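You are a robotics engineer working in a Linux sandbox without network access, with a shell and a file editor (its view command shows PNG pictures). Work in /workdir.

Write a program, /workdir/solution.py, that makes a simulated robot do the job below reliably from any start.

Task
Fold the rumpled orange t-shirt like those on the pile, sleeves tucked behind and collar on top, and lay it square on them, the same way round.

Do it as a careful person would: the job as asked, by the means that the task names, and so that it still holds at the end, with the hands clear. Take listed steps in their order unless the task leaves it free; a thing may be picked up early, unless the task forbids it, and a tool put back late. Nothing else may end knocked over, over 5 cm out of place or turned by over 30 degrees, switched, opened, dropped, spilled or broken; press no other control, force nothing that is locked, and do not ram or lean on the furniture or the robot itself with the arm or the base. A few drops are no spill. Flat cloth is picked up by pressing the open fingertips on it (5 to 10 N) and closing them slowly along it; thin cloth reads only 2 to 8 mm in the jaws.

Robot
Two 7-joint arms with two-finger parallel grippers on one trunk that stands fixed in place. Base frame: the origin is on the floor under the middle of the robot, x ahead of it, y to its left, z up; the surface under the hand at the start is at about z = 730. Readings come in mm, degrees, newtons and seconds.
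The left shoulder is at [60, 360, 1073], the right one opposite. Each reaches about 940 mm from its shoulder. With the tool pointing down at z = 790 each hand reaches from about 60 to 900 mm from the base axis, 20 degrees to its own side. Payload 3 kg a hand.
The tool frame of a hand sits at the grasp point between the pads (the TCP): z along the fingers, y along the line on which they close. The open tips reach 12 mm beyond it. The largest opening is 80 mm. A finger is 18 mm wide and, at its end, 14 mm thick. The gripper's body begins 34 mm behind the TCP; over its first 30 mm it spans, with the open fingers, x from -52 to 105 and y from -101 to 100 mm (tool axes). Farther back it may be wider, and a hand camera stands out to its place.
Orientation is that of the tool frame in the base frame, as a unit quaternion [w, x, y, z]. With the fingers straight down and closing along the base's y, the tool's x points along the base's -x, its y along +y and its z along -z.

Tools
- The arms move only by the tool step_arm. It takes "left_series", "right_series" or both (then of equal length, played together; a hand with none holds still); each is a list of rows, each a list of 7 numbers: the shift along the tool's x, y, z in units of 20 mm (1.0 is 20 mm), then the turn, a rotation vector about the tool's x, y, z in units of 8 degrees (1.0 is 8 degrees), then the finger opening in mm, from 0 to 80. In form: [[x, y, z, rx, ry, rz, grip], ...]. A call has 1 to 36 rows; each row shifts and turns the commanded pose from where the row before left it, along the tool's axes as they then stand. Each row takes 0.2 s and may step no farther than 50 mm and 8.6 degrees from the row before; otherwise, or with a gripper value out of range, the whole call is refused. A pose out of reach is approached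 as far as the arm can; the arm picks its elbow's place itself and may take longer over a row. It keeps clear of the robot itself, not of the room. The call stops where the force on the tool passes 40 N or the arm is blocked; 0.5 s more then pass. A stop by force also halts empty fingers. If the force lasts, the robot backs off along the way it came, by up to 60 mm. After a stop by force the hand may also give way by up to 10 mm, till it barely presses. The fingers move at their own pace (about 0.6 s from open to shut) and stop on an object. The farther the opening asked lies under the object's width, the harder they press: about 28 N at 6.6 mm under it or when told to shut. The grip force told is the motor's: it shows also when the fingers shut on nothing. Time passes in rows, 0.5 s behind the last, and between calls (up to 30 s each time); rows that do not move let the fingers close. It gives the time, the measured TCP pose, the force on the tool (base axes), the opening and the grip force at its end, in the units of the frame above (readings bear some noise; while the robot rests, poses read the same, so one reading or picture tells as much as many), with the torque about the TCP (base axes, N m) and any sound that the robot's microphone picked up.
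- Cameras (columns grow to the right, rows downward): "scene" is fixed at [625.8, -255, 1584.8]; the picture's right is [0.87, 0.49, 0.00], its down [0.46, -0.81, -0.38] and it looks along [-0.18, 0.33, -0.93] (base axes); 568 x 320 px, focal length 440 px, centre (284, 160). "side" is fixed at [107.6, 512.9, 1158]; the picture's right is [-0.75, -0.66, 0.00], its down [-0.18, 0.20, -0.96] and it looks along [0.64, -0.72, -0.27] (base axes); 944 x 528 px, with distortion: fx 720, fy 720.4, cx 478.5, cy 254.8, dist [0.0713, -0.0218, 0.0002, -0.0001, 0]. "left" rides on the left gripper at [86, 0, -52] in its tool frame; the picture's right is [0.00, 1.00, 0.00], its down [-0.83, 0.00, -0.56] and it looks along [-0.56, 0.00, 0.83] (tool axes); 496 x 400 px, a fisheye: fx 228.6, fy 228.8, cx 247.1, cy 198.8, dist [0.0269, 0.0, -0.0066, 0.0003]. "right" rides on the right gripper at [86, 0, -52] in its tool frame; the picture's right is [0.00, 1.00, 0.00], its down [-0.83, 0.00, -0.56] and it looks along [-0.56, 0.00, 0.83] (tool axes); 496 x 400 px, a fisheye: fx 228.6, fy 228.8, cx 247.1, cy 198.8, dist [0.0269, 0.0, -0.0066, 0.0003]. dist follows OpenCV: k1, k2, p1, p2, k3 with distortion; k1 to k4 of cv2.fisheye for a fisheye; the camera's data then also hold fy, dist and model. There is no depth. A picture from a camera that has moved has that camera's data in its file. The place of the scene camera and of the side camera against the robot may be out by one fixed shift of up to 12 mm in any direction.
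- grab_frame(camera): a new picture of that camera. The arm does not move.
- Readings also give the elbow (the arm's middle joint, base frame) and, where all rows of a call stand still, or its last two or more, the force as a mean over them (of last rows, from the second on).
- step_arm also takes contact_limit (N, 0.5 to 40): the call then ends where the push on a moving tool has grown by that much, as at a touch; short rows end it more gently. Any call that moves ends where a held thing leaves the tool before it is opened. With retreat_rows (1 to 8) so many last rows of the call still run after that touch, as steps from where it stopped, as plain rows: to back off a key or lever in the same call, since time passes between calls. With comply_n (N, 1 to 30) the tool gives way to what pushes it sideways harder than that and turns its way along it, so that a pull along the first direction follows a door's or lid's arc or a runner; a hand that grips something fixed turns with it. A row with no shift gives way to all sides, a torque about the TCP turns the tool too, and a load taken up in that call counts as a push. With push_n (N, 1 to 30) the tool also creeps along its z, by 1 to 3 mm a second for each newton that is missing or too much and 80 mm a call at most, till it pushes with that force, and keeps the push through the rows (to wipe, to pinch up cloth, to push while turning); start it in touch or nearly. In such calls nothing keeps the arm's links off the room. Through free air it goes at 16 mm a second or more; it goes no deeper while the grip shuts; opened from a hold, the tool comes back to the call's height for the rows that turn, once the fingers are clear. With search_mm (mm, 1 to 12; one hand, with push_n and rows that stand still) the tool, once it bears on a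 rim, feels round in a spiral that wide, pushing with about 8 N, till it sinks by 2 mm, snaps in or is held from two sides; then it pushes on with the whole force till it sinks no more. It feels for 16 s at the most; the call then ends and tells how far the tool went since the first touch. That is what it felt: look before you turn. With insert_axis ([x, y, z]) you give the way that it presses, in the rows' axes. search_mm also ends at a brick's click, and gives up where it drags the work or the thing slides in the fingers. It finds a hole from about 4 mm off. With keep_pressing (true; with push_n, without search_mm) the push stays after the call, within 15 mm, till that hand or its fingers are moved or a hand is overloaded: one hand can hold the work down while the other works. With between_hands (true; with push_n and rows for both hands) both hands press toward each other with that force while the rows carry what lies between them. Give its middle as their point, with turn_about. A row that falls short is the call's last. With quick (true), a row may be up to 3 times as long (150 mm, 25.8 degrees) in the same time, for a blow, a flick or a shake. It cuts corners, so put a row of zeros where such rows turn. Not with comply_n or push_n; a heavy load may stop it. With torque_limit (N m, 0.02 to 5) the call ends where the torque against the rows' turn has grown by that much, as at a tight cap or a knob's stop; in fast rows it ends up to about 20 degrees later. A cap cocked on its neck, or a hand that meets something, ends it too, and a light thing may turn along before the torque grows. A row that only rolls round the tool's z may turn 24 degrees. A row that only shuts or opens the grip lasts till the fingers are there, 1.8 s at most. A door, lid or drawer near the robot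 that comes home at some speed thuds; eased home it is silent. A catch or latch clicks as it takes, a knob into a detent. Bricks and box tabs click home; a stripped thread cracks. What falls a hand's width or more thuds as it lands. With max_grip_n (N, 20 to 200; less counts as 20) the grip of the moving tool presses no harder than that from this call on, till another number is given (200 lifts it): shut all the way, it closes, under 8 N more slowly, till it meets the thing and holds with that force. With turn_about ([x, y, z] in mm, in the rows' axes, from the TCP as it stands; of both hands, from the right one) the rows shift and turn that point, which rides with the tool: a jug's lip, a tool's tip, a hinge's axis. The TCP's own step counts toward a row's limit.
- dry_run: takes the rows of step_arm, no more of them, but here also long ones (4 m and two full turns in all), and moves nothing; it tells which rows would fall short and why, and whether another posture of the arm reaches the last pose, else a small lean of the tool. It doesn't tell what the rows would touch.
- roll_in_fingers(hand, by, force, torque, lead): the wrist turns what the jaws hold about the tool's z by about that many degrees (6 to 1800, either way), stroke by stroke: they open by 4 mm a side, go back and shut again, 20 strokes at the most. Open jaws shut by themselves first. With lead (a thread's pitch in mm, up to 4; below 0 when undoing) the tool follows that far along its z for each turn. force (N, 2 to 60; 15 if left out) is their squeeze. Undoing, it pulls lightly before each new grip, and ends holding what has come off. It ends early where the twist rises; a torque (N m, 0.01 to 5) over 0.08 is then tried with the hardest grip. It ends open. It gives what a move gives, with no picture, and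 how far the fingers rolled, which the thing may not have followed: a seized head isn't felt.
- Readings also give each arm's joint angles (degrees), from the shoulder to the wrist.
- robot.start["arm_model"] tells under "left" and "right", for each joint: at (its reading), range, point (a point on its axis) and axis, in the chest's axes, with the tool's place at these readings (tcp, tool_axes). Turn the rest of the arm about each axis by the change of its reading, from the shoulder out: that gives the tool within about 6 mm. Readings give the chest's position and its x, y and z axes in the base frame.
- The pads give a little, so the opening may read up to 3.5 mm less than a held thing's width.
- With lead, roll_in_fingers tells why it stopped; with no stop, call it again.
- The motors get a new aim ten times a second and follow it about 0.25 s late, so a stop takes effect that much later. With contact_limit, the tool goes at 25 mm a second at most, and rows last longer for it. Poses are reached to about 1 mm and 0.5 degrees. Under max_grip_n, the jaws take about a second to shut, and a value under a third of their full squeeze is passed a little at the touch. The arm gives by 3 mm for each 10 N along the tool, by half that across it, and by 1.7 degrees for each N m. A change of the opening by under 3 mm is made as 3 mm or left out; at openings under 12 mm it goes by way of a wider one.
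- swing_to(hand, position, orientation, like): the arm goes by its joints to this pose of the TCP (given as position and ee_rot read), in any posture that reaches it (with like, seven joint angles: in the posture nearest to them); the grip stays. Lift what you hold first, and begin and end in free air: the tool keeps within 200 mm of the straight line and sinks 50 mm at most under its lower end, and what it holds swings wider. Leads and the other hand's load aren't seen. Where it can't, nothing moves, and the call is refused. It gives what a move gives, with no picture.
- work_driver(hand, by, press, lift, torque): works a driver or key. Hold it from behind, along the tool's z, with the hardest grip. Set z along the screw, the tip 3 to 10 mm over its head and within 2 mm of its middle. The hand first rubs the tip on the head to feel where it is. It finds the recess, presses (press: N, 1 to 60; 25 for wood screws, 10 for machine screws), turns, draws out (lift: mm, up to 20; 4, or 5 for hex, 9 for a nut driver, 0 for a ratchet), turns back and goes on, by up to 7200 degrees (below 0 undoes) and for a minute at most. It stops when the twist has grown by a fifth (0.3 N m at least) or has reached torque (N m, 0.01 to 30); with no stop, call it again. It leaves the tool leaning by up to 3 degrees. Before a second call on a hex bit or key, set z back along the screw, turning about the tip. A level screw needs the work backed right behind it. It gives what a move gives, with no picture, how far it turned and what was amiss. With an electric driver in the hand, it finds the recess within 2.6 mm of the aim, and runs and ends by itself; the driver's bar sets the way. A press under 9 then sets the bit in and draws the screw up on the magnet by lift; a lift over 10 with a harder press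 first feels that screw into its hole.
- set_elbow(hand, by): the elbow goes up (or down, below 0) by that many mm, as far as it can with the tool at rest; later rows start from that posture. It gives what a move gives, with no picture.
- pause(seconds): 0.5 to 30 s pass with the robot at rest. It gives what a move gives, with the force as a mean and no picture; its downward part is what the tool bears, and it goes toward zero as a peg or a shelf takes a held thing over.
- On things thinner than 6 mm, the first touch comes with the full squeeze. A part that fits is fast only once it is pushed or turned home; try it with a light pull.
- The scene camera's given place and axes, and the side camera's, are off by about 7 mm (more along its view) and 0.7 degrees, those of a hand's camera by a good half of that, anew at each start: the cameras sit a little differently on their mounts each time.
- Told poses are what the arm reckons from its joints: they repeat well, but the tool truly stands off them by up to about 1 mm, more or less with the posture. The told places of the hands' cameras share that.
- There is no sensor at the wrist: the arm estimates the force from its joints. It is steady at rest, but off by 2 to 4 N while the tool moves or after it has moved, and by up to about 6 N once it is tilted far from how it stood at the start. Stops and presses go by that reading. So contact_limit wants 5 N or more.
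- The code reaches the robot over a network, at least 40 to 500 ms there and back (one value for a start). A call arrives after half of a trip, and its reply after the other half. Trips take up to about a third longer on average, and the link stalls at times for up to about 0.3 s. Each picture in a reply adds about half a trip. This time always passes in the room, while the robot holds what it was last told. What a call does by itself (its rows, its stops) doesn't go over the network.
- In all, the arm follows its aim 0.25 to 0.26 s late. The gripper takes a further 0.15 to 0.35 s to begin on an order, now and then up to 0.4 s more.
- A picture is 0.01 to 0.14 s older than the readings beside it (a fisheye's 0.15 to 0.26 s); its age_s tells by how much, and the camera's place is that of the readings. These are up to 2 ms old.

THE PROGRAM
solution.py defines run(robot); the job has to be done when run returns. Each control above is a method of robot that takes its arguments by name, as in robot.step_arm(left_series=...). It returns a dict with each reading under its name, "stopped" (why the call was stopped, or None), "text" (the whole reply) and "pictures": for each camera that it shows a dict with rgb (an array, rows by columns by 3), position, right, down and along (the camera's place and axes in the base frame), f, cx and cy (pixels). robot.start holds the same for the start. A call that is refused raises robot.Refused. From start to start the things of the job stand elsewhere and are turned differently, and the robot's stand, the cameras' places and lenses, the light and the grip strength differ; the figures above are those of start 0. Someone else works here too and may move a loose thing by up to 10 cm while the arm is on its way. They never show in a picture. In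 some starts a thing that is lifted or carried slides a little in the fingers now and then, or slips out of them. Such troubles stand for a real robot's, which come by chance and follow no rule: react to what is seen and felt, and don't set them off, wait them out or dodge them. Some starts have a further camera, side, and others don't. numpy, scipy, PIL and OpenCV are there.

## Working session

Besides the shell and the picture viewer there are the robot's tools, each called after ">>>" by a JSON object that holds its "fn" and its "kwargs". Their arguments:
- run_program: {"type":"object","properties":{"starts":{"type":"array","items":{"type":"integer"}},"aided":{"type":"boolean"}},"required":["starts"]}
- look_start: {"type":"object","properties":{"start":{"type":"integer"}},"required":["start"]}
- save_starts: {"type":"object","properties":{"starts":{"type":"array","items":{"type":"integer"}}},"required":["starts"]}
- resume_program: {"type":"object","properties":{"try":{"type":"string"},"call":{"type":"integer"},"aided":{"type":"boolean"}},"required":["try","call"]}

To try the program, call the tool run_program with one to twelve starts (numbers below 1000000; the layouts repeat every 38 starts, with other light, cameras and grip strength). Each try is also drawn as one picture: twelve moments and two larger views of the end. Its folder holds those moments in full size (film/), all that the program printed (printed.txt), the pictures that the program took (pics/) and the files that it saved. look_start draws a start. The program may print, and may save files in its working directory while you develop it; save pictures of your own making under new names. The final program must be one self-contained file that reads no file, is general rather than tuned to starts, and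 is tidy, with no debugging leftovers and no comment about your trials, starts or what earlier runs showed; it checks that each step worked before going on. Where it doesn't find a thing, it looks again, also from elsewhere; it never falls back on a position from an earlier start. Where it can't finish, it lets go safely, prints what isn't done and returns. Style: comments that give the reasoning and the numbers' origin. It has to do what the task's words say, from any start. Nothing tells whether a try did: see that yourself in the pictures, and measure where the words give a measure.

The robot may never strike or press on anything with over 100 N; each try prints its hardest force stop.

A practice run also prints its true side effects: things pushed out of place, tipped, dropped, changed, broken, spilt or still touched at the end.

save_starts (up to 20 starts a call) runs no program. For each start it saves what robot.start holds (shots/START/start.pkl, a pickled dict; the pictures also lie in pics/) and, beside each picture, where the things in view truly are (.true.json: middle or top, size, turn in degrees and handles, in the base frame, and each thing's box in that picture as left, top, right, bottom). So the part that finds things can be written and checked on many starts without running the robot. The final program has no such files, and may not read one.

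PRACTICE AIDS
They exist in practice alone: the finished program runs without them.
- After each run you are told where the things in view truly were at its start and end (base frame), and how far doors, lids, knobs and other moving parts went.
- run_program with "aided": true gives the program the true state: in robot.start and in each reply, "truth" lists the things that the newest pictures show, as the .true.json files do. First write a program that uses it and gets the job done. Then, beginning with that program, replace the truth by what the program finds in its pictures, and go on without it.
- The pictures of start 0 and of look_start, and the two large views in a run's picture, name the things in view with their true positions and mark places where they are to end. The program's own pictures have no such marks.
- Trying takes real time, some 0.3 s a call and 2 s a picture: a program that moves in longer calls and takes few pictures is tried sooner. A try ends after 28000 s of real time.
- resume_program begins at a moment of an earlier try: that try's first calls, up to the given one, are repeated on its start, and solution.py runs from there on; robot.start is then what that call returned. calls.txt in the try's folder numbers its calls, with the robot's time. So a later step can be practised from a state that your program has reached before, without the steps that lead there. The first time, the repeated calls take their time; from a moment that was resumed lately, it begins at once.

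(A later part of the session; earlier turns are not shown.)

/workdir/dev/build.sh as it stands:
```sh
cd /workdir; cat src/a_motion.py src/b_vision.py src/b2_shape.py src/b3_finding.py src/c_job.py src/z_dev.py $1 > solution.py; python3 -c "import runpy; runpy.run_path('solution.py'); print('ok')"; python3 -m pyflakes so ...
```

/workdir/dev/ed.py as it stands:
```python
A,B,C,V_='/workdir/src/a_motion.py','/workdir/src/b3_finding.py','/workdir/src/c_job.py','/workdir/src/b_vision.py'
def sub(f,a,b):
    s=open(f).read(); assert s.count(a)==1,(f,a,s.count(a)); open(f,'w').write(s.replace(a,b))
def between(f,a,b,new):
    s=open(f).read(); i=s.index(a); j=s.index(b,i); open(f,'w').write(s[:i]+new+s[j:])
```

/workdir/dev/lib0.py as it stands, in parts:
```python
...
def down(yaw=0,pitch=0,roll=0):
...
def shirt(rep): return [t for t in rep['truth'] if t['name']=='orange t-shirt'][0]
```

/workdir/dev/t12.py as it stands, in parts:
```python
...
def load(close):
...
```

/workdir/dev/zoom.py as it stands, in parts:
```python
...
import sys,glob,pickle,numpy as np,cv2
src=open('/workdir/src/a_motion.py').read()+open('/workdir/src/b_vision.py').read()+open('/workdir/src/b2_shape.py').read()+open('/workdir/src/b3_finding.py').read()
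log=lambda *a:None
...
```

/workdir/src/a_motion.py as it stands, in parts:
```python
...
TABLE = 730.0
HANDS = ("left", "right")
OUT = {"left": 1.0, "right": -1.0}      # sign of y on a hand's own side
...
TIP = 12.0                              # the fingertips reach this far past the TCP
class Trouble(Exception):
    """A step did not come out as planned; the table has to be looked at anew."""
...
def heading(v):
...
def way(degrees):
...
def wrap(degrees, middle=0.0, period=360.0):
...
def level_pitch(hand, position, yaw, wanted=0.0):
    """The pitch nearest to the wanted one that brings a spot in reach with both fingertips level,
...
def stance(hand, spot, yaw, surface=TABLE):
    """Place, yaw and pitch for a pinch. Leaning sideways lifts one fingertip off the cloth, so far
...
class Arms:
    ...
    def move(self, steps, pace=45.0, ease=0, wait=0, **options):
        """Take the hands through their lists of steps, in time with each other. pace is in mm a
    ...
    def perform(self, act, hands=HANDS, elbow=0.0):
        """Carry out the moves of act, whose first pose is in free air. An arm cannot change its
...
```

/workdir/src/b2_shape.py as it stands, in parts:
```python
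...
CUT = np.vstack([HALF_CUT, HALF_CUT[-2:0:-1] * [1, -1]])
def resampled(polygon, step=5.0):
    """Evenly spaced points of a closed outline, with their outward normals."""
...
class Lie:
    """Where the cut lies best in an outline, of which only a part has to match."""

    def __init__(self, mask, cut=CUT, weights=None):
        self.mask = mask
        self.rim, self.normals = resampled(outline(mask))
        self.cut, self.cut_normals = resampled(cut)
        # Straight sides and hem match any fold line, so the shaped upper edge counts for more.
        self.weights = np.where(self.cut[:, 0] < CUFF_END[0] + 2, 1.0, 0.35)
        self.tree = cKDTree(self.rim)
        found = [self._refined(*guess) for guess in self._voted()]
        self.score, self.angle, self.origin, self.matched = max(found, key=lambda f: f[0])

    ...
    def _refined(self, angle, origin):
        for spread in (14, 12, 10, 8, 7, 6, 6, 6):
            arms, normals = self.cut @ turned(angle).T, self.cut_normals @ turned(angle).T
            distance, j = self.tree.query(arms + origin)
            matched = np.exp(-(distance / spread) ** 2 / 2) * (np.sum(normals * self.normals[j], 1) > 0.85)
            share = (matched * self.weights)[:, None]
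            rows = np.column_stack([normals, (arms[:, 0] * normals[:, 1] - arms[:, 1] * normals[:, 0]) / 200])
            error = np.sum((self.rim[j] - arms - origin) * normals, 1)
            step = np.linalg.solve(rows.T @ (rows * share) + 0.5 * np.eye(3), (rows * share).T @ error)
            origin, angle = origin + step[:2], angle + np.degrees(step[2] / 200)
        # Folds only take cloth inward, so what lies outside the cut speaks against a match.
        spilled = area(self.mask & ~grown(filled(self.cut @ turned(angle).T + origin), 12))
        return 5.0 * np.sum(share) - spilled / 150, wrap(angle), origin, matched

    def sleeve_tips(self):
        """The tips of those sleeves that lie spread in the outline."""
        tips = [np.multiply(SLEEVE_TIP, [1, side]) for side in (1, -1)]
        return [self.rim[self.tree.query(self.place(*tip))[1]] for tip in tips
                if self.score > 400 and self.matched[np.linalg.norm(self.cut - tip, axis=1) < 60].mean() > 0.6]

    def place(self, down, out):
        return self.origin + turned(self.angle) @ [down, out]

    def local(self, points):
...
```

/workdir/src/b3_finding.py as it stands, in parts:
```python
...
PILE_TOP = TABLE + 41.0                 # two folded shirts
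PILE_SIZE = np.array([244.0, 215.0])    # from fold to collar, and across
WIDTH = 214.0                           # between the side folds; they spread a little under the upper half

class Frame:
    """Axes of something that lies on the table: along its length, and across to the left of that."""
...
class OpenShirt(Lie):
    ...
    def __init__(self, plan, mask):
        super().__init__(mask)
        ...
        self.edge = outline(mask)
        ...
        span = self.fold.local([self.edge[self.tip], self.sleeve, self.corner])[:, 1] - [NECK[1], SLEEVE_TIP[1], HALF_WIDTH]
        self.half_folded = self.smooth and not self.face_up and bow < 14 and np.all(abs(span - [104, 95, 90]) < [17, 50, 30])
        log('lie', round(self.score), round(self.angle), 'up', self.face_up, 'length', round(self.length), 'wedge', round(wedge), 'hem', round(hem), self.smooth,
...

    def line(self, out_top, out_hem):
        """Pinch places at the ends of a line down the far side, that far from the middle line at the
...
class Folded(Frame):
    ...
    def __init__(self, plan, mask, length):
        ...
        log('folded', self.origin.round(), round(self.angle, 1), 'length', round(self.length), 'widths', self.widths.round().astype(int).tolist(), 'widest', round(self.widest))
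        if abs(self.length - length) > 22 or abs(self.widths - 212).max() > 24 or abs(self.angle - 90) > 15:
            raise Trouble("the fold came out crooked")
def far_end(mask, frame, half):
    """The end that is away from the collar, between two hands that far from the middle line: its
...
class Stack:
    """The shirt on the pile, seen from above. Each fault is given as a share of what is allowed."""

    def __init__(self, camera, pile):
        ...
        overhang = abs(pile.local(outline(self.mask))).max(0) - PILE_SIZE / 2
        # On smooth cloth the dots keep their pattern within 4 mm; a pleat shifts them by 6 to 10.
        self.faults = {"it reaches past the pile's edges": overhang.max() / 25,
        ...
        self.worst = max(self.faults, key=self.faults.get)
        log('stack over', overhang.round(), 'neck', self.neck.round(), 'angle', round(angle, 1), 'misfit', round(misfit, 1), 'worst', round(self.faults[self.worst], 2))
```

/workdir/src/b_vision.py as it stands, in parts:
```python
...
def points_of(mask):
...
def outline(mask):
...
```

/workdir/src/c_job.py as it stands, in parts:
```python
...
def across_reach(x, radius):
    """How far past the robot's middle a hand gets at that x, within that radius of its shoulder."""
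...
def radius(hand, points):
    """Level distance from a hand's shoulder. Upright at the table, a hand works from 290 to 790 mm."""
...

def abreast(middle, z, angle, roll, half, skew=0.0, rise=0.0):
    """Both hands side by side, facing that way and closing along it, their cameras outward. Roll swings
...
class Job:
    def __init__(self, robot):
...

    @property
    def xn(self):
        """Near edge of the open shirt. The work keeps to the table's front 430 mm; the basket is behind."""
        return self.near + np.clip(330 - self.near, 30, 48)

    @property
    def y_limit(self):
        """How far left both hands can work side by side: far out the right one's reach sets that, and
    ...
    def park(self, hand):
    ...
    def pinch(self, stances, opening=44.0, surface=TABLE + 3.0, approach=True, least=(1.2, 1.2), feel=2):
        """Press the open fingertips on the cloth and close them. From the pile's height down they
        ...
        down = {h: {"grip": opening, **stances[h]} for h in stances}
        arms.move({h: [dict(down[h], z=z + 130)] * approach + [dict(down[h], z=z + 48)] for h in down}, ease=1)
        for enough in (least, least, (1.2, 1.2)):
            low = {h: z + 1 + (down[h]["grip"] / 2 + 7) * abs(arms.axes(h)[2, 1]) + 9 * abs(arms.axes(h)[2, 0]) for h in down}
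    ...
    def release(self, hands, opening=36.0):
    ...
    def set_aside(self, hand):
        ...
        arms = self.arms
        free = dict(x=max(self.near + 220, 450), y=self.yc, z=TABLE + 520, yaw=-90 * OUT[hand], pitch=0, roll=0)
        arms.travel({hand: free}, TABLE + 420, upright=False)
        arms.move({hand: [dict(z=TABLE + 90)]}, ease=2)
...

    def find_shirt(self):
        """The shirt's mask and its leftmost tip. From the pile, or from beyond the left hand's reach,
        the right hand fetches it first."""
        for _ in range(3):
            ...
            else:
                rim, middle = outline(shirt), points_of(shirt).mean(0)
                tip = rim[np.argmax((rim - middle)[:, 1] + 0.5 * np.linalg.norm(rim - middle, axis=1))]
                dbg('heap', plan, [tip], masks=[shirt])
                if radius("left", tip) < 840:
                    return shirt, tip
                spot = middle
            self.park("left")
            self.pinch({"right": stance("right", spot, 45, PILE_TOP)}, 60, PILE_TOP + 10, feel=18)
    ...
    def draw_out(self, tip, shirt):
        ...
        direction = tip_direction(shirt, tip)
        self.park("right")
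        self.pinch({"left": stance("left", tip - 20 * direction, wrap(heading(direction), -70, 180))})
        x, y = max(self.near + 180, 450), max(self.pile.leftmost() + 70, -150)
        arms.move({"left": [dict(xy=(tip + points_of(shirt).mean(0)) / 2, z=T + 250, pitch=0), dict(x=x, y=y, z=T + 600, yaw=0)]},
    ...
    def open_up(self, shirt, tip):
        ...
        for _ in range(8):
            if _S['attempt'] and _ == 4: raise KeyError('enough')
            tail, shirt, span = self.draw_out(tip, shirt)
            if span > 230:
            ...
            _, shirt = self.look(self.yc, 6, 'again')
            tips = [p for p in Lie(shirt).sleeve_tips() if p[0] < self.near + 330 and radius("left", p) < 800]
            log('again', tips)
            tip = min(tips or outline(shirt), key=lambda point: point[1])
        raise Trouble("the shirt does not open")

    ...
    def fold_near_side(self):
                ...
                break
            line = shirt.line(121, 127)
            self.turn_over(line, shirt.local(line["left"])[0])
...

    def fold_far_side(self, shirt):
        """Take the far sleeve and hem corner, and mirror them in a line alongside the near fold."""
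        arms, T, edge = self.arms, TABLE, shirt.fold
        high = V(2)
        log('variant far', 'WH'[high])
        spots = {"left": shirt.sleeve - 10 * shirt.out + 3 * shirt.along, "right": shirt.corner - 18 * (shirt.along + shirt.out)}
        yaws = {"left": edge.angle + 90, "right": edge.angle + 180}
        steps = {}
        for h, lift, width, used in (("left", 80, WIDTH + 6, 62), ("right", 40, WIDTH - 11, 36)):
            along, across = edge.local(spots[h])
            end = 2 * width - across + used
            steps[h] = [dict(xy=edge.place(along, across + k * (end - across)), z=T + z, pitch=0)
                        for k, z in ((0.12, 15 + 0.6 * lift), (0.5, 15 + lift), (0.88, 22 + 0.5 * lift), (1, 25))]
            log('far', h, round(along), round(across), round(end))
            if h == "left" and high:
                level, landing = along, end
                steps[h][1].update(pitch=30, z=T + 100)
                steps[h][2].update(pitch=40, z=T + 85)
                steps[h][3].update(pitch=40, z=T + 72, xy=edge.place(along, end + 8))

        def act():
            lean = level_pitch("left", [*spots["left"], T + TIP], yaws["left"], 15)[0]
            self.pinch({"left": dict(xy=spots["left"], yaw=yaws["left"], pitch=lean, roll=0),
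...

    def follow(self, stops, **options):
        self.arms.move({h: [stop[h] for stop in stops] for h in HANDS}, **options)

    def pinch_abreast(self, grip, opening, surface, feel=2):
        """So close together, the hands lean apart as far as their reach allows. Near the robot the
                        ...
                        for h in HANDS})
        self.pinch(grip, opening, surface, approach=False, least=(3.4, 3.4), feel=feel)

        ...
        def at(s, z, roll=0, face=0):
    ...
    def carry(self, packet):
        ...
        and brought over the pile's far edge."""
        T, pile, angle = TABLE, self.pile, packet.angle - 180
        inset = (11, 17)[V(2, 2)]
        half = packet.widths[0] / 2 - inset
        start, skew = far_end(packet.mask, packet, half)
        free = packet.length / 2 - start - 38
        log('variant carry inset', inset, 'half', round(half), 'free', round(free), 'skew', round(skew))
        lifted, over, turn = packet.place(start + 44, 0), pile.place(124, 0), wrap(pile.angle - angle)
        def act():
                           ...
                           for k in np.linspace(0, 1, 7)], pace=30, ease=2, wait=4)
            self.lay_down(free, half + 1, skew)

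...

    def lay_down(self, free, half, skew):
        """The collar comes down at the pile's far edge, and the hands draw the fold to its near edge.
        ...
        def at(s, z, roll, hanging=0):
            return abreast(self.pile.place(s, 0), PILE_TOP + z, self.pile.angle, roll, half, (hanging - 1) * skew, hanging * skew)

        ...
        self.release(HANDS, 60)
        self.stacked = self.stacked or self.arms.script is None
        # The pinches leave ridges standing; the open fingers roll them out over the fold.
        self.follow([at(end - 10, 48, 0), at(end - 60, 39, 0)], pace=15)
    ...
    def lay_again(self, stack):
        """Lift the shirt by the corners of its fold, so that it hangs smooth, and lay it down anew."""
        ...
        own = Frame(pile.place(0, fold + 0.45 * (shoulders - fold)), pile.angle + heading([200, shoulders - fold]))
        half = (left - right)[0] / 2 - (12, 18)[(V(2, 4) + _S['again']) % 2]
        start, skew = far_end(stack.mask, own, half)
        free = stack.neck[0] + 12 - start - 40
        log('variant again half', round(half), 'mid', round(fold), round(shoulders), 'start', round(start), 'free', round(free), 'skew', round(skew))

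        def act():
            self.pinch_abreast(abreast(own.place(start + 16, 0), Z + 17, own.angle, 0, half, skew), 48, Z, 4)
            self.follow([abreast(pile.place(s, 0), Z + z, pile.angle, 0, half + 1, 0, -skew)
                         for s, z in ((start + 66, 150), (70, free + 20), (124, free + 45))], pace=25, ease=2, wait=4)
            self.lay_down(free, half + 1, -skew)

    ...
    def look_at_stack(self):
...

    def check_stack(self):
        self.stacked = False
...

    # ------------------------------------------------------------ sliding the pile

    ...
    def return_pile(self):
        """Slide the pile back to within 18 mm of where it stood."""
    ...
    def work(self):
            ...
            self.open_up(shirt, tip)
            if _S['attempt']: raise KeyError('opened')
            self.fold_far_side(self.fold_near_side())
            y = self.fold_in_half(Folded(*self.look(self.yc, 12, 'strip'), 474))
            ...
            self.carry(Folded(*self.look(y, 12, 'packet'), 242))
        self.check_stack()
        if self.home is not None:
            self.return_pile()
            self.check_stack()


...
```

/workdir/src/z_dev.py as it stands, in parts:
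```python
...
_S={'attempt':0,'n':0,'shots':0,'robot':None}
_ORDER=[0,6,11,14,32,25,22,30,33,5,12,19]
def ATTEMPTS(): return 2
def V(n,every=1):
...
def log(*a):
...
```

```bash
cd /workdir && for s in 0 5 11 12 14 19 22 25 30 32 33; do grep -E '^variant again|^pinched|^TROUBLE|^stack' runs/028_start$s/log.txt | awk -v s=$s '/^variant again/{f=1; printf "\n%s %s", s, $0; next} /^stack|^TROUBLE/{f=0} f{printf " %s", $0}' | sed "s/pinched//g; s/variant again//; s/'//g"; done; echo; grep -n 'again\|^tail\|^diag' runs/028_start{11,14,22,32}/log.txt | grep -v variant | grep -v PERFORM | cut -c1-140
```

```text
0  half 96 mid 1 0 start -140 free 215 skew 2  {left: 2.6, right: 3.3}  {left: 0.0, right: 0.0}  {left: 0.0, right: 0.0}
5  half 98 mid 4 17 start -115 free 194 skew 5  {left: 7.8, right: 7.2}
5  half 89 mid 0 2 start -117 free 192 skew 4  {left: 7.5, right: 7.7}
11  half 100 mid -2 18 start -119 free 202 skew 7  {left: 7.7, right: 3.6}
11  half 94 mid 0 3 start -128 free 195 skew 6  {left: 6.3, right: 3.7}
12  half 90 mid -2 0 start -130 free 207 skew 0  {left: 6.4, right: 3.3}  {right: 5.5}
12  half 90 mid -1 -11 start -132 free 198 skew 0  {left: 7.5, right: 3.5}
14  half 99 mid 1 -4 start -113 free 206 skew 0  {left: 7.6, right: 6.7}
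14  half 91 mid 1 -4 start -122 free 192 skew 7  {left: 7.4, right: 7.4}
19  half 93 mid -8 16 start -114 free 199 skew 0  {left: 8.2, right: 4.4}
19  half 90 mid 2 10 start -116 free 192 skew 2  {left: 8.5, right: 8.2}
22  half 85 mid 6 10 start -129 free 211 skew 3  {left: 7.2, right: 6.1}
22  half 92 mid -2 -8 start -132 free 203 skew 2  {left: 5.8, right: 4.7}
25  half 91 mid 3 15 start -120 free 203 skew 2  {left: 8.4, right: 6.2}
25  half 98 mid 0 -4 start -123 free 191 skew 3  {left: 6.7, right: 7.0}
30  half 94 mid 20 -6 start -116 free 205 skew 2  {left: 4.0, right: 2.6}  {right: 3.6}
30  half 96 mid 7 -10 start -118 free 177 skew 11  {left: 5.0, right: 2.0}  {right: 0.0}  {right: 0.0}
30  half 49 mid -3 2 start -94 free 170 skew 0  {left: 0.0, right: 0.0}  {left: 0.0, right: 0.0}  {left: 0.0, right: 0.0}
32  half 86 mid 2 9 start -121 free 206 skew 2  {left: 7.5, right: 6.1}
32  half 92 mid -1 3 start -124 free 196 skew 5  {left: 6.7, right: 5.8}
33  half 92 mid 8 4 start -129 free 207 skew 5  {left: 5.8, right: 4.8}
33  half 81 mid -3 5 start -132 free 201 skew 6  {left: 4.9, right: 5.3}
runs/028_start11/log.txt:14:tail [700.   2.] 398
runs/028_start11/log.txt:25:diagonal 572 -135
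runs/028_start14/log.txt:14:tail [426. -64.] 394
runs/028_start14/log.txt:25:diagonal 622 -137
runs/028_start14/log.txt:224:tail [560. 158.] 204
runs/028_start14/log.txt:229:again []
runs/028_start14/log.txt:238:tail [350.  86.] 264
runs/028_start14/log.txt:250:diagonal 336 149
runs/028_start14/log.txt:254:again []
runs/028_start14/log.txt:263:tail [480.  28.] 303
runs/028_start14/log.txt:274:diagonal 495 -132
runs/028_start14/log.txt:278:again []
runs/028_start14/log.txt:288:tail [474.  56.] 275
runs/028_start14/log.txt:299:diagonal 376 135
runs/028_start14/log.txt:303:again [array([550.75883861, 301.24116139])]
runs/028_start22/log.txt:14:tail [586. -18.] 393
runs/028_start22/log.txt:25:diagonal 620 -134
runs/028_start22/log.txt:292:tail [616. 166.] 229
runs/028_start22/log.txt:297:again []
runs/028_start22/log.txt:306:tail [440.  98.] 318
runs/028_start22/log.txt:317:diagonal 402 139
runs/028_start22/log.txt:321:again [array([403.92031022, -37.92031022])]
runs/028_start22/log.txt:330:tail [646.  34.] 365
runs/028_start22/log.txt:341:diagonal 543 -139
runs/028_start22/log.txt:345:again [array([697.32442251,  95.32442251])]
runs/028_start22/log.txt:354:tail [614.  66.] 328
runs/028_start22/log.txt:365:diagonal 601 -136
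runs/028_start22/log.txt:369:again [array([710.2533547, 100.2533547])]
runs/028_start32/log.txt:14:tail [538. -72.] 402
runs/028_start32/log.txt:25:diagonal 577 -137
runs/028_start32/log.txt:273:again []
runs/028_start32/log.txt:287:again []
runs/028_start32/log.txt:296:tail [554.  64.] 267
runs/028_start32/log.txt:307:diagonal 270 -127
runs/028_start32/log.txt:311:again []
runs/028_start32/log.txt:321:tail [514.  54.] 281
runs/028_start32/log.txt:333:diagonal 331 -145
runs/028_start32/log.txt:338:again []
```

```bash
cd /workdir && python3 - <<'E'
import glob,re,numpy as np
seen={}
for d in sorted(glob.glob('runs/0[12]*_start*')):
    try: L=open(d+'/log.txt').read().split('\n')
    except: continue
    s=int(d.split('start')[1])%38
    n=[l for l in L if l.startswith('near')]
    k=[i for i,l in enumerate(L) if l.startswith("pinched {'left'")]
    if not n or not k: continue
    m=re.search(r'\| l \[(-?\d+),(-?\d+)',L[k[0]-1])
    if m: seen[s]=(int(m[1])-int(float(n[0].split()[1])),int(m[2]),round(np.hypot(int(m[1])-60,int(m[2])-360)))
print(sorted(seen.items()))
E
python3 - <<'E'
import json,glob
for s in (0,6,11,14,25,32):
    j=json.load(open(glob.glob(f'/workdir/shots/{s}/pics/*scene.true.json')[0]))
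    j=j if isinstance(j,list) else j.get('things',j)
    print(s,[(t['name'],t.get('centre'),t.get('size'),t.get('yaw')) for t in j if 'basket' in t['name']])
E
```

```text
[(0, (301, 76, 644)), (1, (150, 108, 588)), (2, (187, 230, 573)), (3, (278, 40, 596)), (5, (202, -85, 691)), (6, (207, -86, 558)), (7, (243, 77, 640)), (10, (223, 168, 404)), (11, (202, 196, 650)), (12, (210, -46, 631)), (13, (292, -80, 718)), (14, (300, 8, 593)), (16, (375, -40, 806)), (17, (253, 49, 496)), (19, (322, 66, 716)), (21, (220, 170, 625)), (22, (279, 201, 625)), (25, (169, 103, 429)), (26, (317, 173, 528)), (28, (279, 184, 448)), (29, (178, 84, 453)), (30, (224, 142, 591)), (32, (199, 6, 634)), (33, (282, 72, 675)), (35, (224, 200, 528))]
0 []
6 []
11 []
14 [('wash basket', [795.0, 410.0, 795.0], [360.0, 250.0, 130.0], -90.0)]
25 []
32 []
```

```bash
cd /workdir && python3 - <<'E'
import json,glob,re
near={}
for d in sorted(glob.glob('runs/0[12]*_start*')):
    try: n=[l for l in open(d+'/log.txt') if l.startswith('near')]
    except: continue
    if n: near[int(d.split('start')[1])%38]=float(n[0].split()[1])
for s in range(38):
    b=None
    for f in glob.glob(f'/workdir/shots/{s}/pics/*.true.json'):
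        j=json.load(open(f)); j=j if isinstance(j,list) else j.get('things',j)
        for t in j:
            if 'basket' in t['name']: b=t
    if b: print(s,near.get(s),b['centre'][:2],b['size'],b['yaw'], None if s not in near else b['centre'][0]-125-near[s])
E
```

```text
3 285.0 [845.0, 360.0] [360.0, 250.0, 130.0] -90.0 435.0
8 None [845.0, 510.0] [360.0, 250.0, 130.0] -90.0 None
10 193.0 [745.0, 560.0] [360.0, 250.0, 130.0] -90.0 427.0
14 237.0 [795.0, 410.0] [360.0, 250.0, 130.0] -90.0 433.0
17 191.0 [745.0, 460.0] [360.0, 250.0, 130.0] -90.0 429.0
27 None [845.0, 460.0] [360.0, 250.0, 130.0] -90.0 None
29 241.0 [795.0, 410.0] [360.0, 250.0, 130.0] -90.0 429.0
```

```bash
cd /workdir && PYTHONPATH=dev python3 - <<'E'
from ed import *
# 1 far side
between(C,"    def fold_far_side(self, shirt):","    def follow(",'''    def fold_far_side(self, shirt):
        """Take the far sleeve and hem corner, and mirror them in a line alongside the near fold."""
        arms, T, edge = self.arms, TABLE, shirt.fold
        inside = max(10, shirt.sleeve[0] - self.x_limit)
        spots = {"left": shirt.sleeve - inside * shirt.out + 3 * shirt.along, "right": shirt.corner - 18 * (shirt.along + shirt.out)}
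        steps = {}
        for h, lift, width, used in (("left", 80, WIDTH + 6, 44 + 1.8 * inside), ("right", 40, WIDTH - 9, 36)):
            along, across = edge.local(spots[h])
            end = 2 * width - across + used
            steps[h] = [dict(xy=edge.place(along, across + k * (end - across)), z=T + z, pitch=0)
                        for k, z in ((0.12, 15 + 0.6 * lift), (0.5, 15 + lift), (0.88, 22 + 0.5 * lift), (1, 25))]
            log('far', h, round(along), round(across), round(end), round(inside))

        def act():
            self.pinch({"left": shy_stance(spots["left"], edge.angle + 90), "right": stance("right", spots["right"], edge.angle + 180)}, 36)
            arms.move(steps, pace=20, ease=1)
            self.release(HANDS, 30)
            arms.move({h: [dict(z=T + 85)] for h in HANDS}, pace=20)

        arms.perform(act)

''')
sub(C,'''def abreast(middle''','''def shy_stance(spot, yaw):
    """The left hand's stance in front of the basket: its narrow side leads, and it leans away from the rim."""
    return dict(xy=spot, yaw=yaw, pitch=level_pitch("left", [*spot, TABLE + TIP], yaw, 15)[0], roll=0)


def abreast(middle''')
sub(C,'''    @property
    def y_limit(self):''','''    @property
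    def x_limit(self):
        """The farthest pinch: the basket's rim is 430 mm from the table's edge, and a hand takes up 40."""
        return self.near + 390

    @property
    def y_limit(self):''')
sub(C,'''        arms.move({h: [dict(down[h], z=z + 130)] * approach + [dict(down[h], z=z + 48)] for h in down}, ease=1)
''','''        above = {h: s["xy"] - 130 * np.tan(np.radians(s["pitch"])) * way(s["yaw"]) for h, s in down.items()}
        arms.move({h: [dict(down[h], xy=above[h], z=z + 130)] * approach + [dict(down[h], z=z + 48)] for h in down}, ease=1)
''')
sub(C,"line = shirt.line(121, 127)","line = shirt.line(116, 125)")
sub(B,"WIDTH = 214.0 ","WIDTH = 210.0 ")
sub(B,"span - [104, 95, 90]) < [17, 50, 30]","span - [101, 95, 90]) < [17, 50, 30]")
sub(B,"abs(self.widths - 212).max() > 24","abs(self.widths - 210).max() > 25")
# 5 tips
sub(C,'''    def find_shirt(self):
        """The shirt's mask and its leftmost tip. From the pile, or from beyond the left hand's reach,
        the right hand fetches it first."""''','''    def tip_of(self, shirt, toward):
        """The tip of the outline that stands out most in that direction, short of the basket."""
        rim = outline(shirt)
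        arms = rim - points_of(shirt).mean(0)
        return rim[np.argmax(arms @ toward + np.linalg.norm(arms, axis=1) - 1000 * (rim[:, 0] > self.x_limit + 20))]

    def find_shirt(self):
        """The shirt's mask and its leftmost tip. From the pile, or from beyond the left hand's reach,
        the right hand fetches it first."""''')
sub(C,'''                rim, middle = outline(shirt), points_of(shirt).mean(0)
                tip = rim[np.argmax((rim - middle)[:, 1] + 0.5 * np.linalg.norm(rim - middle, axis=1))]
''','''                tip = self.tip_of(shirt, [0, 2])
''')
sub(C,"                spot = middle\n","                spot = points_of(shirt).mean(0)\n")
sub(C,'''        self.park("right")
        self.pinch({"left": stance("left", tip - 20 * direction, wrap(heading(direction), -70, 180))})
''','''        spot = tip - 20 * direction
        by_basket = spot[0] > self.x_limit - 70 and spot[1] > 60
        self.park("right")
        self.pinch({"left": shy_stance(spot, 0.0) if by_basket else stance("left", spot, wrap(heading(direction), -70, 180))})
''')
sub(C,'''            if _S['attempt'] and _ == 4: raise KeyError('enough')
''','')
sub(C,'''            tips = [p for p in Lie(shirt).sleeve_tips() if p[0] < self.near + 330 and radius("left", p) < 800]
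            log('again', tips)
            tip = min(tips or outline(shirt), key=lambda point: point[1])
''','''            # What hung lowest lies farthest from the robot if two hands laid it down, else rightmost.
            tip = self.tip_of(shirt, [1, 0] if span > 230 else [0, -2])
            log('again', tip)
''')
sub(C,'''        return rim[np.argmax(arms @ toward + np.linalg.norm(arms, axis=1) - 1000 * (rim[:, 0] > self.x_limit + 20))]''',
'''        barred = (rim[:, 0] > self.x_limit + 20) | (radius("left", rim) > 840)
        return rim[np.argmax(spokes @ toward + np.linalg.norm(spokes, axis=1) - 1000 * barred)]''')
sub(C,"        arms = rim - points_of(shirt).mean(0)\n","        spokes = rim - points_of(shirt).mean(0)\n")
sub(C,"stands out most in that direction, short of the basket.","stands out most in that direction, among those the left hand gets at.")
between('/workdir/src/b2_shape.py',"    def sleeve_tips(self):","    def place(","")
sub('/workdir/src/b2_shape.py',"self.score, self.angle, self.origin, self.matched = max","self.score, self.angle, self.origin = max")
sub('/workdir/src/b2_shape.py',"wrap(angle), origin, matched","wrap(angle), origin")
sub('/workdir/src/b2_shape.py',"def __init__(self, mask, cut=CUT, weights=None):","def __init__(self, mask):")
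sub('/workdir/src/b2_shape.py',"resampled(cut)","resampled(CUT)")
# 6 set aside
sub(C,'''        free = dict(x=max(self.near + 220, 450), y=self.yc, z=TABLE + 520, yaw=-90 * OUT[hand], pitch=0, roll=0)
''','''        x = max(self.near + 220, 450)
        y = self.yc if hand == "left" else min(self.yc, across_reach(x, 800))
        free = dict(x=x, y=y, z=TABLE + 520, yaw=-90 * OUT[hand], pitch=0, roll=0)
''')
# carry / lay
sub(C,'''        T, pile, angle = TABLE, self.pile, packet.angle - 180
        inset = (11, 17)[V(2, 2)]
        half = packet.widths[0] / 2 - inset
''','''        T, angle = TABLE, packet.angle - 180
        pile = Frame(self.pile.place(0, -4), self.pile.angle)       # the left hand leans more, and so pinches farther in
        half = packet.widths[0] / 2 - 14
''')
sub(C,"log('variant carry inset', inset, 'half'","log('variant carry', 'half'")
sub(C,"self.lay_down(free, half + 1, skew)","self.lay_down(pile, free, half + 1, skew)")
sub(C,"self.lay_down(free, half + 1, -skew)","self.lay_down(pile, free, half + 1, -skew)")
sub(C,"def lay_down(self, free, half, skew):","def lay_down(self, pile, free, half, skew):")
sub(C,"return abreast(self.pile.place(s, 0), PILE_TOP + z, self.pile.angle, roll,","return abreast(pile.place(s, 0), PILE_TOP + z, pile.angle, roll,")
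sub(C,'''        self.stacked = self.stacked or self.arms.script is None
''','''        self.stacked = self.arms.script is None
''')
sub(C,"half = (left - right)[0] / 2 - (12, 18)[(V(2, 4) + _S['again']) % 2]","half = (left - right)[0] / 2 - 15")
sub(C,'''        start, skew = far_end(stack.mask, own, half)
        free = stack.neck[0] + 12 - start - 40
''','''        start, skew = far_end(stack.mask, own, half)
        start = max(start, -128)        # over the pile's edge there is nothing to press the cloth on
        free = stack.neck[0] + 12 - start - (40, 46)[V(2)]
''')
sub(C,"48, Z, 4)","48, Z, 2.5, 4)")
sub(C,"def pinch_abreast(self, grip, opening, surface, feel=2):","def pinch_abreast(self, grip, opening, surface, least=3.4, feel=2):")
sub(C,"least=(3.4, 3.4), feel=feel)","least=(least, least), feel=feel)")
between(C,"    def check_stack(self):","    # ------------------------------------------------------------ sliding",'''    def check_stack(self, mend):
        """With mend, a blemished shirt is laid once more. A second time would only widen it."""
        self.stacked = False
        stack = self.look_at_stack()
        if mend and (stack.blemishes or V(2, 2)):
            self.lay_again(stack)
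            self.stacked = False
            stack = self.look_at_stack()
        if stack.faults:
            raise Trouble("the shirt is not neat: " + stack.faults[0])
        self.stacked = True

''')
sub(C,'''            if _S['attempt']: raise KeyError('opened')
''','')
sub(C,'''        self.check_stack()
        if self.home is not None:
            self.return_pile()
            self.check_stack()
''','''            self.check_stack(mend=True)
        if self.home is not None:
            self.return_pile()
            self.check_stack(mend=False)
''')
between(B,"        # On smooth cloth the dots","        log('stack",'''        # What is amiss, its measure, and the limits of a good and of a passable result.
        # On smooth cloth the dots keep their pattern within 4 mm; a pleat shifts them by 6 to 10.
        measures = [("it reaches past the pile's edges", overhang.max(), 22, 25),
                    ("its collar is off the middle", abs(self.neck[1]), 16, 20),
                    ("its collar is not at the far edge", abs(self.neck[0] - 110), 20, 22),
                    ("it lies askew", abs(angle), 8, 10),
                    ("it is not smooth", misfit, 4.2, 5.5)]
        self.blemishes = [what for what, value, good, _ in measures if value > good]
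        self.faults = [what for what, value, _, passable in measures if value > passable]
''')
sub(B,"'worst', round(self.faults[self.worst], 2))","self.blemishes, self.faults)")
sub(B,'"""The shirt on the pile, seen from above. Each fault is given as a share of what is allowed."""','"""The shirt on the pile, seen from above."""')
sub('/workdir/src/z_dev.py',"def ATTEMPTS(): return 2","def ATTEMPTS(): return 1")
E
sed -i 's/stack.blemishes or V(2, 2)/stack.blemishes/' src/c_job.py; sh dev/build.sh; python3 dev/fake4.py 026_start0 | tail -40; grep -n 'def pinch' -A32 src/c_job.py | sed -n 1,34p
```

```text
ok
PERFORM turn_over 36 {(0.0, 0.0): inf}
pinched {'left': 4.0, 'right': 4.0}
lie 543 -91 up False length 499 wedge 96 hem 249 True fold [-98, -94, -95, -96, -101, -104, -107, -106] bow 5 span [109.  94.  77.] True
far left 126 351 143 10
far right 473 242 196 10
PERFORM fold_far_side 32 {(0.0, 0.0): inf}
pinched {'left': 4.0, 'right': 4.0}
folded [475. 112.] 90.1 length 483 widths [219, 225, 221, 213, 209, 211, 213] widest 115
half collar [475. 308.] drawn 46 skew 6
abreast {'left': ([563.0, -115.0], np.float64(20.0)), 'right': ([388.0, -104.0], np.float64(2.0))}
PERFORM fold_in_half 28 {(0.5, 0.5): inf}
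abreast {'left': ([563.0, -115.0], np.float64(20.0)), 'right': ([388.0, -104.0], np.float64(2.0))}
pinched {'left': 4.0, 'right': 4.0}
half seen 13
folded [471. 191.] 86.4 length 254 widths [207, 218, 213, 214, 215, 216, 215] widest 111
pile [ 680. -356.] 0.8
route 150 [(-41, 80)]
shove -41 80 right 0 [ 803. -460.  754.]
PERFORM shove 35 {(0.0,): inf}
pile [ 617. -302.] 1.5
route 0 []
folded [470. 191.] 86.3 length 253 widths [208, 215, 213, 213, 215, 216, 215] widest 111
variant carry half 90 free 207 skew -2
abreast {'left': ([554.0, 84.0], np.float64(20.0)), 'right': ([374.0, 91.0], np.float64(0.0))}
PERFORM carry 19 {(0.5, 0.5): inf}
abreast {'left': ([554.0, 84.0], np.float64(20.0)), 'right': ([374.0, 91.0], np.float64(0.0))}
pinched {'left': 4.0, 'right': 4.0}
stack over [21. 17.] neck [103.  -2.] angle -0.2 misfit 2.0 [] []
return 61 -56 0.7
route 257 [(90, np.float64(55.84267577168802)), (180, np.float64(61.22884708185257))]
shove 90 56 right 0 [ 613. -161.  746.]
PERFORM shove 35 {(0.0,): inf}
return 58 -2 1.4
route 128 [(180, np.float64(58.46861086158849))]
shove 180 58 right 0 [ 457. -363.  746.]
PERFORM shove 35 {(0.0,): inf}
return -3 -2 1.5
route 0 []
stack over [20. 16.] neck [101.  -2.] angle -0.3 misfit 2.0 [] []

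118:    def pinch(self, stances, opening=44.0, surface=TABLE + 3.0, approach=True, least=(1.2, 1.2), feel=2):
119-        """Press the open fingertips on the cloth and close them. From the pile's height down they
120-        go slowly, so that nothing is hit hard should it have been moved under them. They then
121-        feel for the cloth for some rows, sinking by about 3 mm in each."""
122-        arms = self.arms
123-        z = surface + TIP
124-        down = {h: {"grip": opening, **stances[h]} for h in stances}
125-        above = {h: s["xy"] - 130 * np.tan(np.radians(s["pitch"])) * way(s["yaw"]) for h, s in down.items()}
126-        arms.move({h: [dict(down[h], xy=above[h], z=z + 130)] * approach + [dict(down[h], z=z + 48)] for h in down}, ease=1)
127-        for enough in (least, least, (1.2, 1.2)):
128-            low = {h: z + 1 + (down[h]["grip"] / 2 + 7) * abs(arms.axes(h)[2, 1]) + 9 * abs(arms.axes(h)[2, 0]) for h in down}
129-            arms.move({h: [dict(z=low[h])] for h in down}, pace=10, ease=1)
130-            if arms.script is not None:
131-                return
132-            try:
133-                arms.rows({h: [{}] * feel + [dict(grip=0), {}] for h in down}, push_n=7.0)
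134-            except Trouble:
135-                # Fingertips that scrape the bare table can trip the force stop; they close without pressing then.
136-                arms.rows({h: [dict(grip=0), {}] for h in down})
137-            log('pinched', {h: arms.opening(h) for h in down})
138-            down = {h: dict(s, grip=min(s["grip"] + 12, 80)) for h, s in down.items()
139-                    if not enough[HANDS.index(h)] <= arms.opening(h) < 15}
140-            if not down:
141-                return
142-            arms.move({h: [dict(z=z + 12, grip=s["grip"]), dict(s, z=z + 24)] for h, s in down.items()}, wait=2)
143-        raise Trouble("a pinch caught nothing")
144-
145-    def release(self, hands, opening=36.0):
146-        self.arms.move({h: [dict(grip=opening)] for h in hands})
147-
148-    def set_aside(self, hand):
149-        """Let the shirt that hangs from this hand down on the free part of the table."""
150-        arms = self.arms
--
```

```bash
cd /workdir && PYTHONPATH=dev python3 - <<'E'
from ed import *
between(C,"    def check_stack(self, mend):","    # ------------------------------------------------------------ sliding",'''    def check_stack(self, leeway=1.0):
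        """A shirt that has just come down with a blemish is laid once more. Each time makes it wider,
        so after that only unfolding it helps."""
        fresh, self.fresh, self.stacked = self.fresh, False, False
        stack = self.look_at_stack()
        if fresh and stack.blemished:
            self.lay_again(stack)
            self.stacked = False
            stack = self.look_at_stack()
        if stack.share > leeway:
            raise Trouble("the shirt is not neat: " + stack.fault)
        self.stacked = True

''')
sub(C,'''            self.check_stack(mend=True)
        if self.home is not None:
            self.return_pile()
            self.check_stack(mend=False)
''','''        self.check_stack()
        if self.home is not None:
            self.return_pile()
            self.check_stack(1.3)       # the pile's place is known less well now
''')
sub(C,'''        self.stacked = False

    # ------------------------------------------------------------ places''','''        self.stacked = False            # the shirt lies on the pile
        self.fresh = False              # and has not been looked at there yet

    # ------------------------------------------------------------ places''')
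sub(C,'''            self.lay_down(pile, free, half + 1, skew)

''','''            self.lay_down(pile, free, half + 1, skew)

        self.fresh = True
''')
sub(C,"(40, 46)[V(2)]","45")
between(B,"        self.blemishes = [","        log('stack",'''        self.blemished = any(value > good for _, value, good, _ in measures)
        self.share, self.fault = max((value / passable, what) for what, value, _, passable in measures)
''')
sub(B,"self.blemishes, self.faults)","self.blemished, round(self.share, 2))")
E
sh dev/build.sh; python3 dev/fake4.py 026_start0 | tail -12
```

```text
ok
return 61 -56 0.7
route 257 [(90, np.float64(55.84267577168802)), (180, np.float64(61.22884708185257))]
shove 90 56 right 0 [ 613. -161.  746.]
PERFORM shove 35 {(0.0,): inf}
return 58 -2 1.4
route 128 [(180, np.float64(58.46861086158849))]
shove 180 58 right 0 [ 457. -363.  746.]
PERFORM shove 35 {(0.0,): inf}
return -3 -2 1.5
route 0 []
stack over [20. 16.] neck [101.  -2.] angle -0.3 misfit 2.0 False 0.82
```

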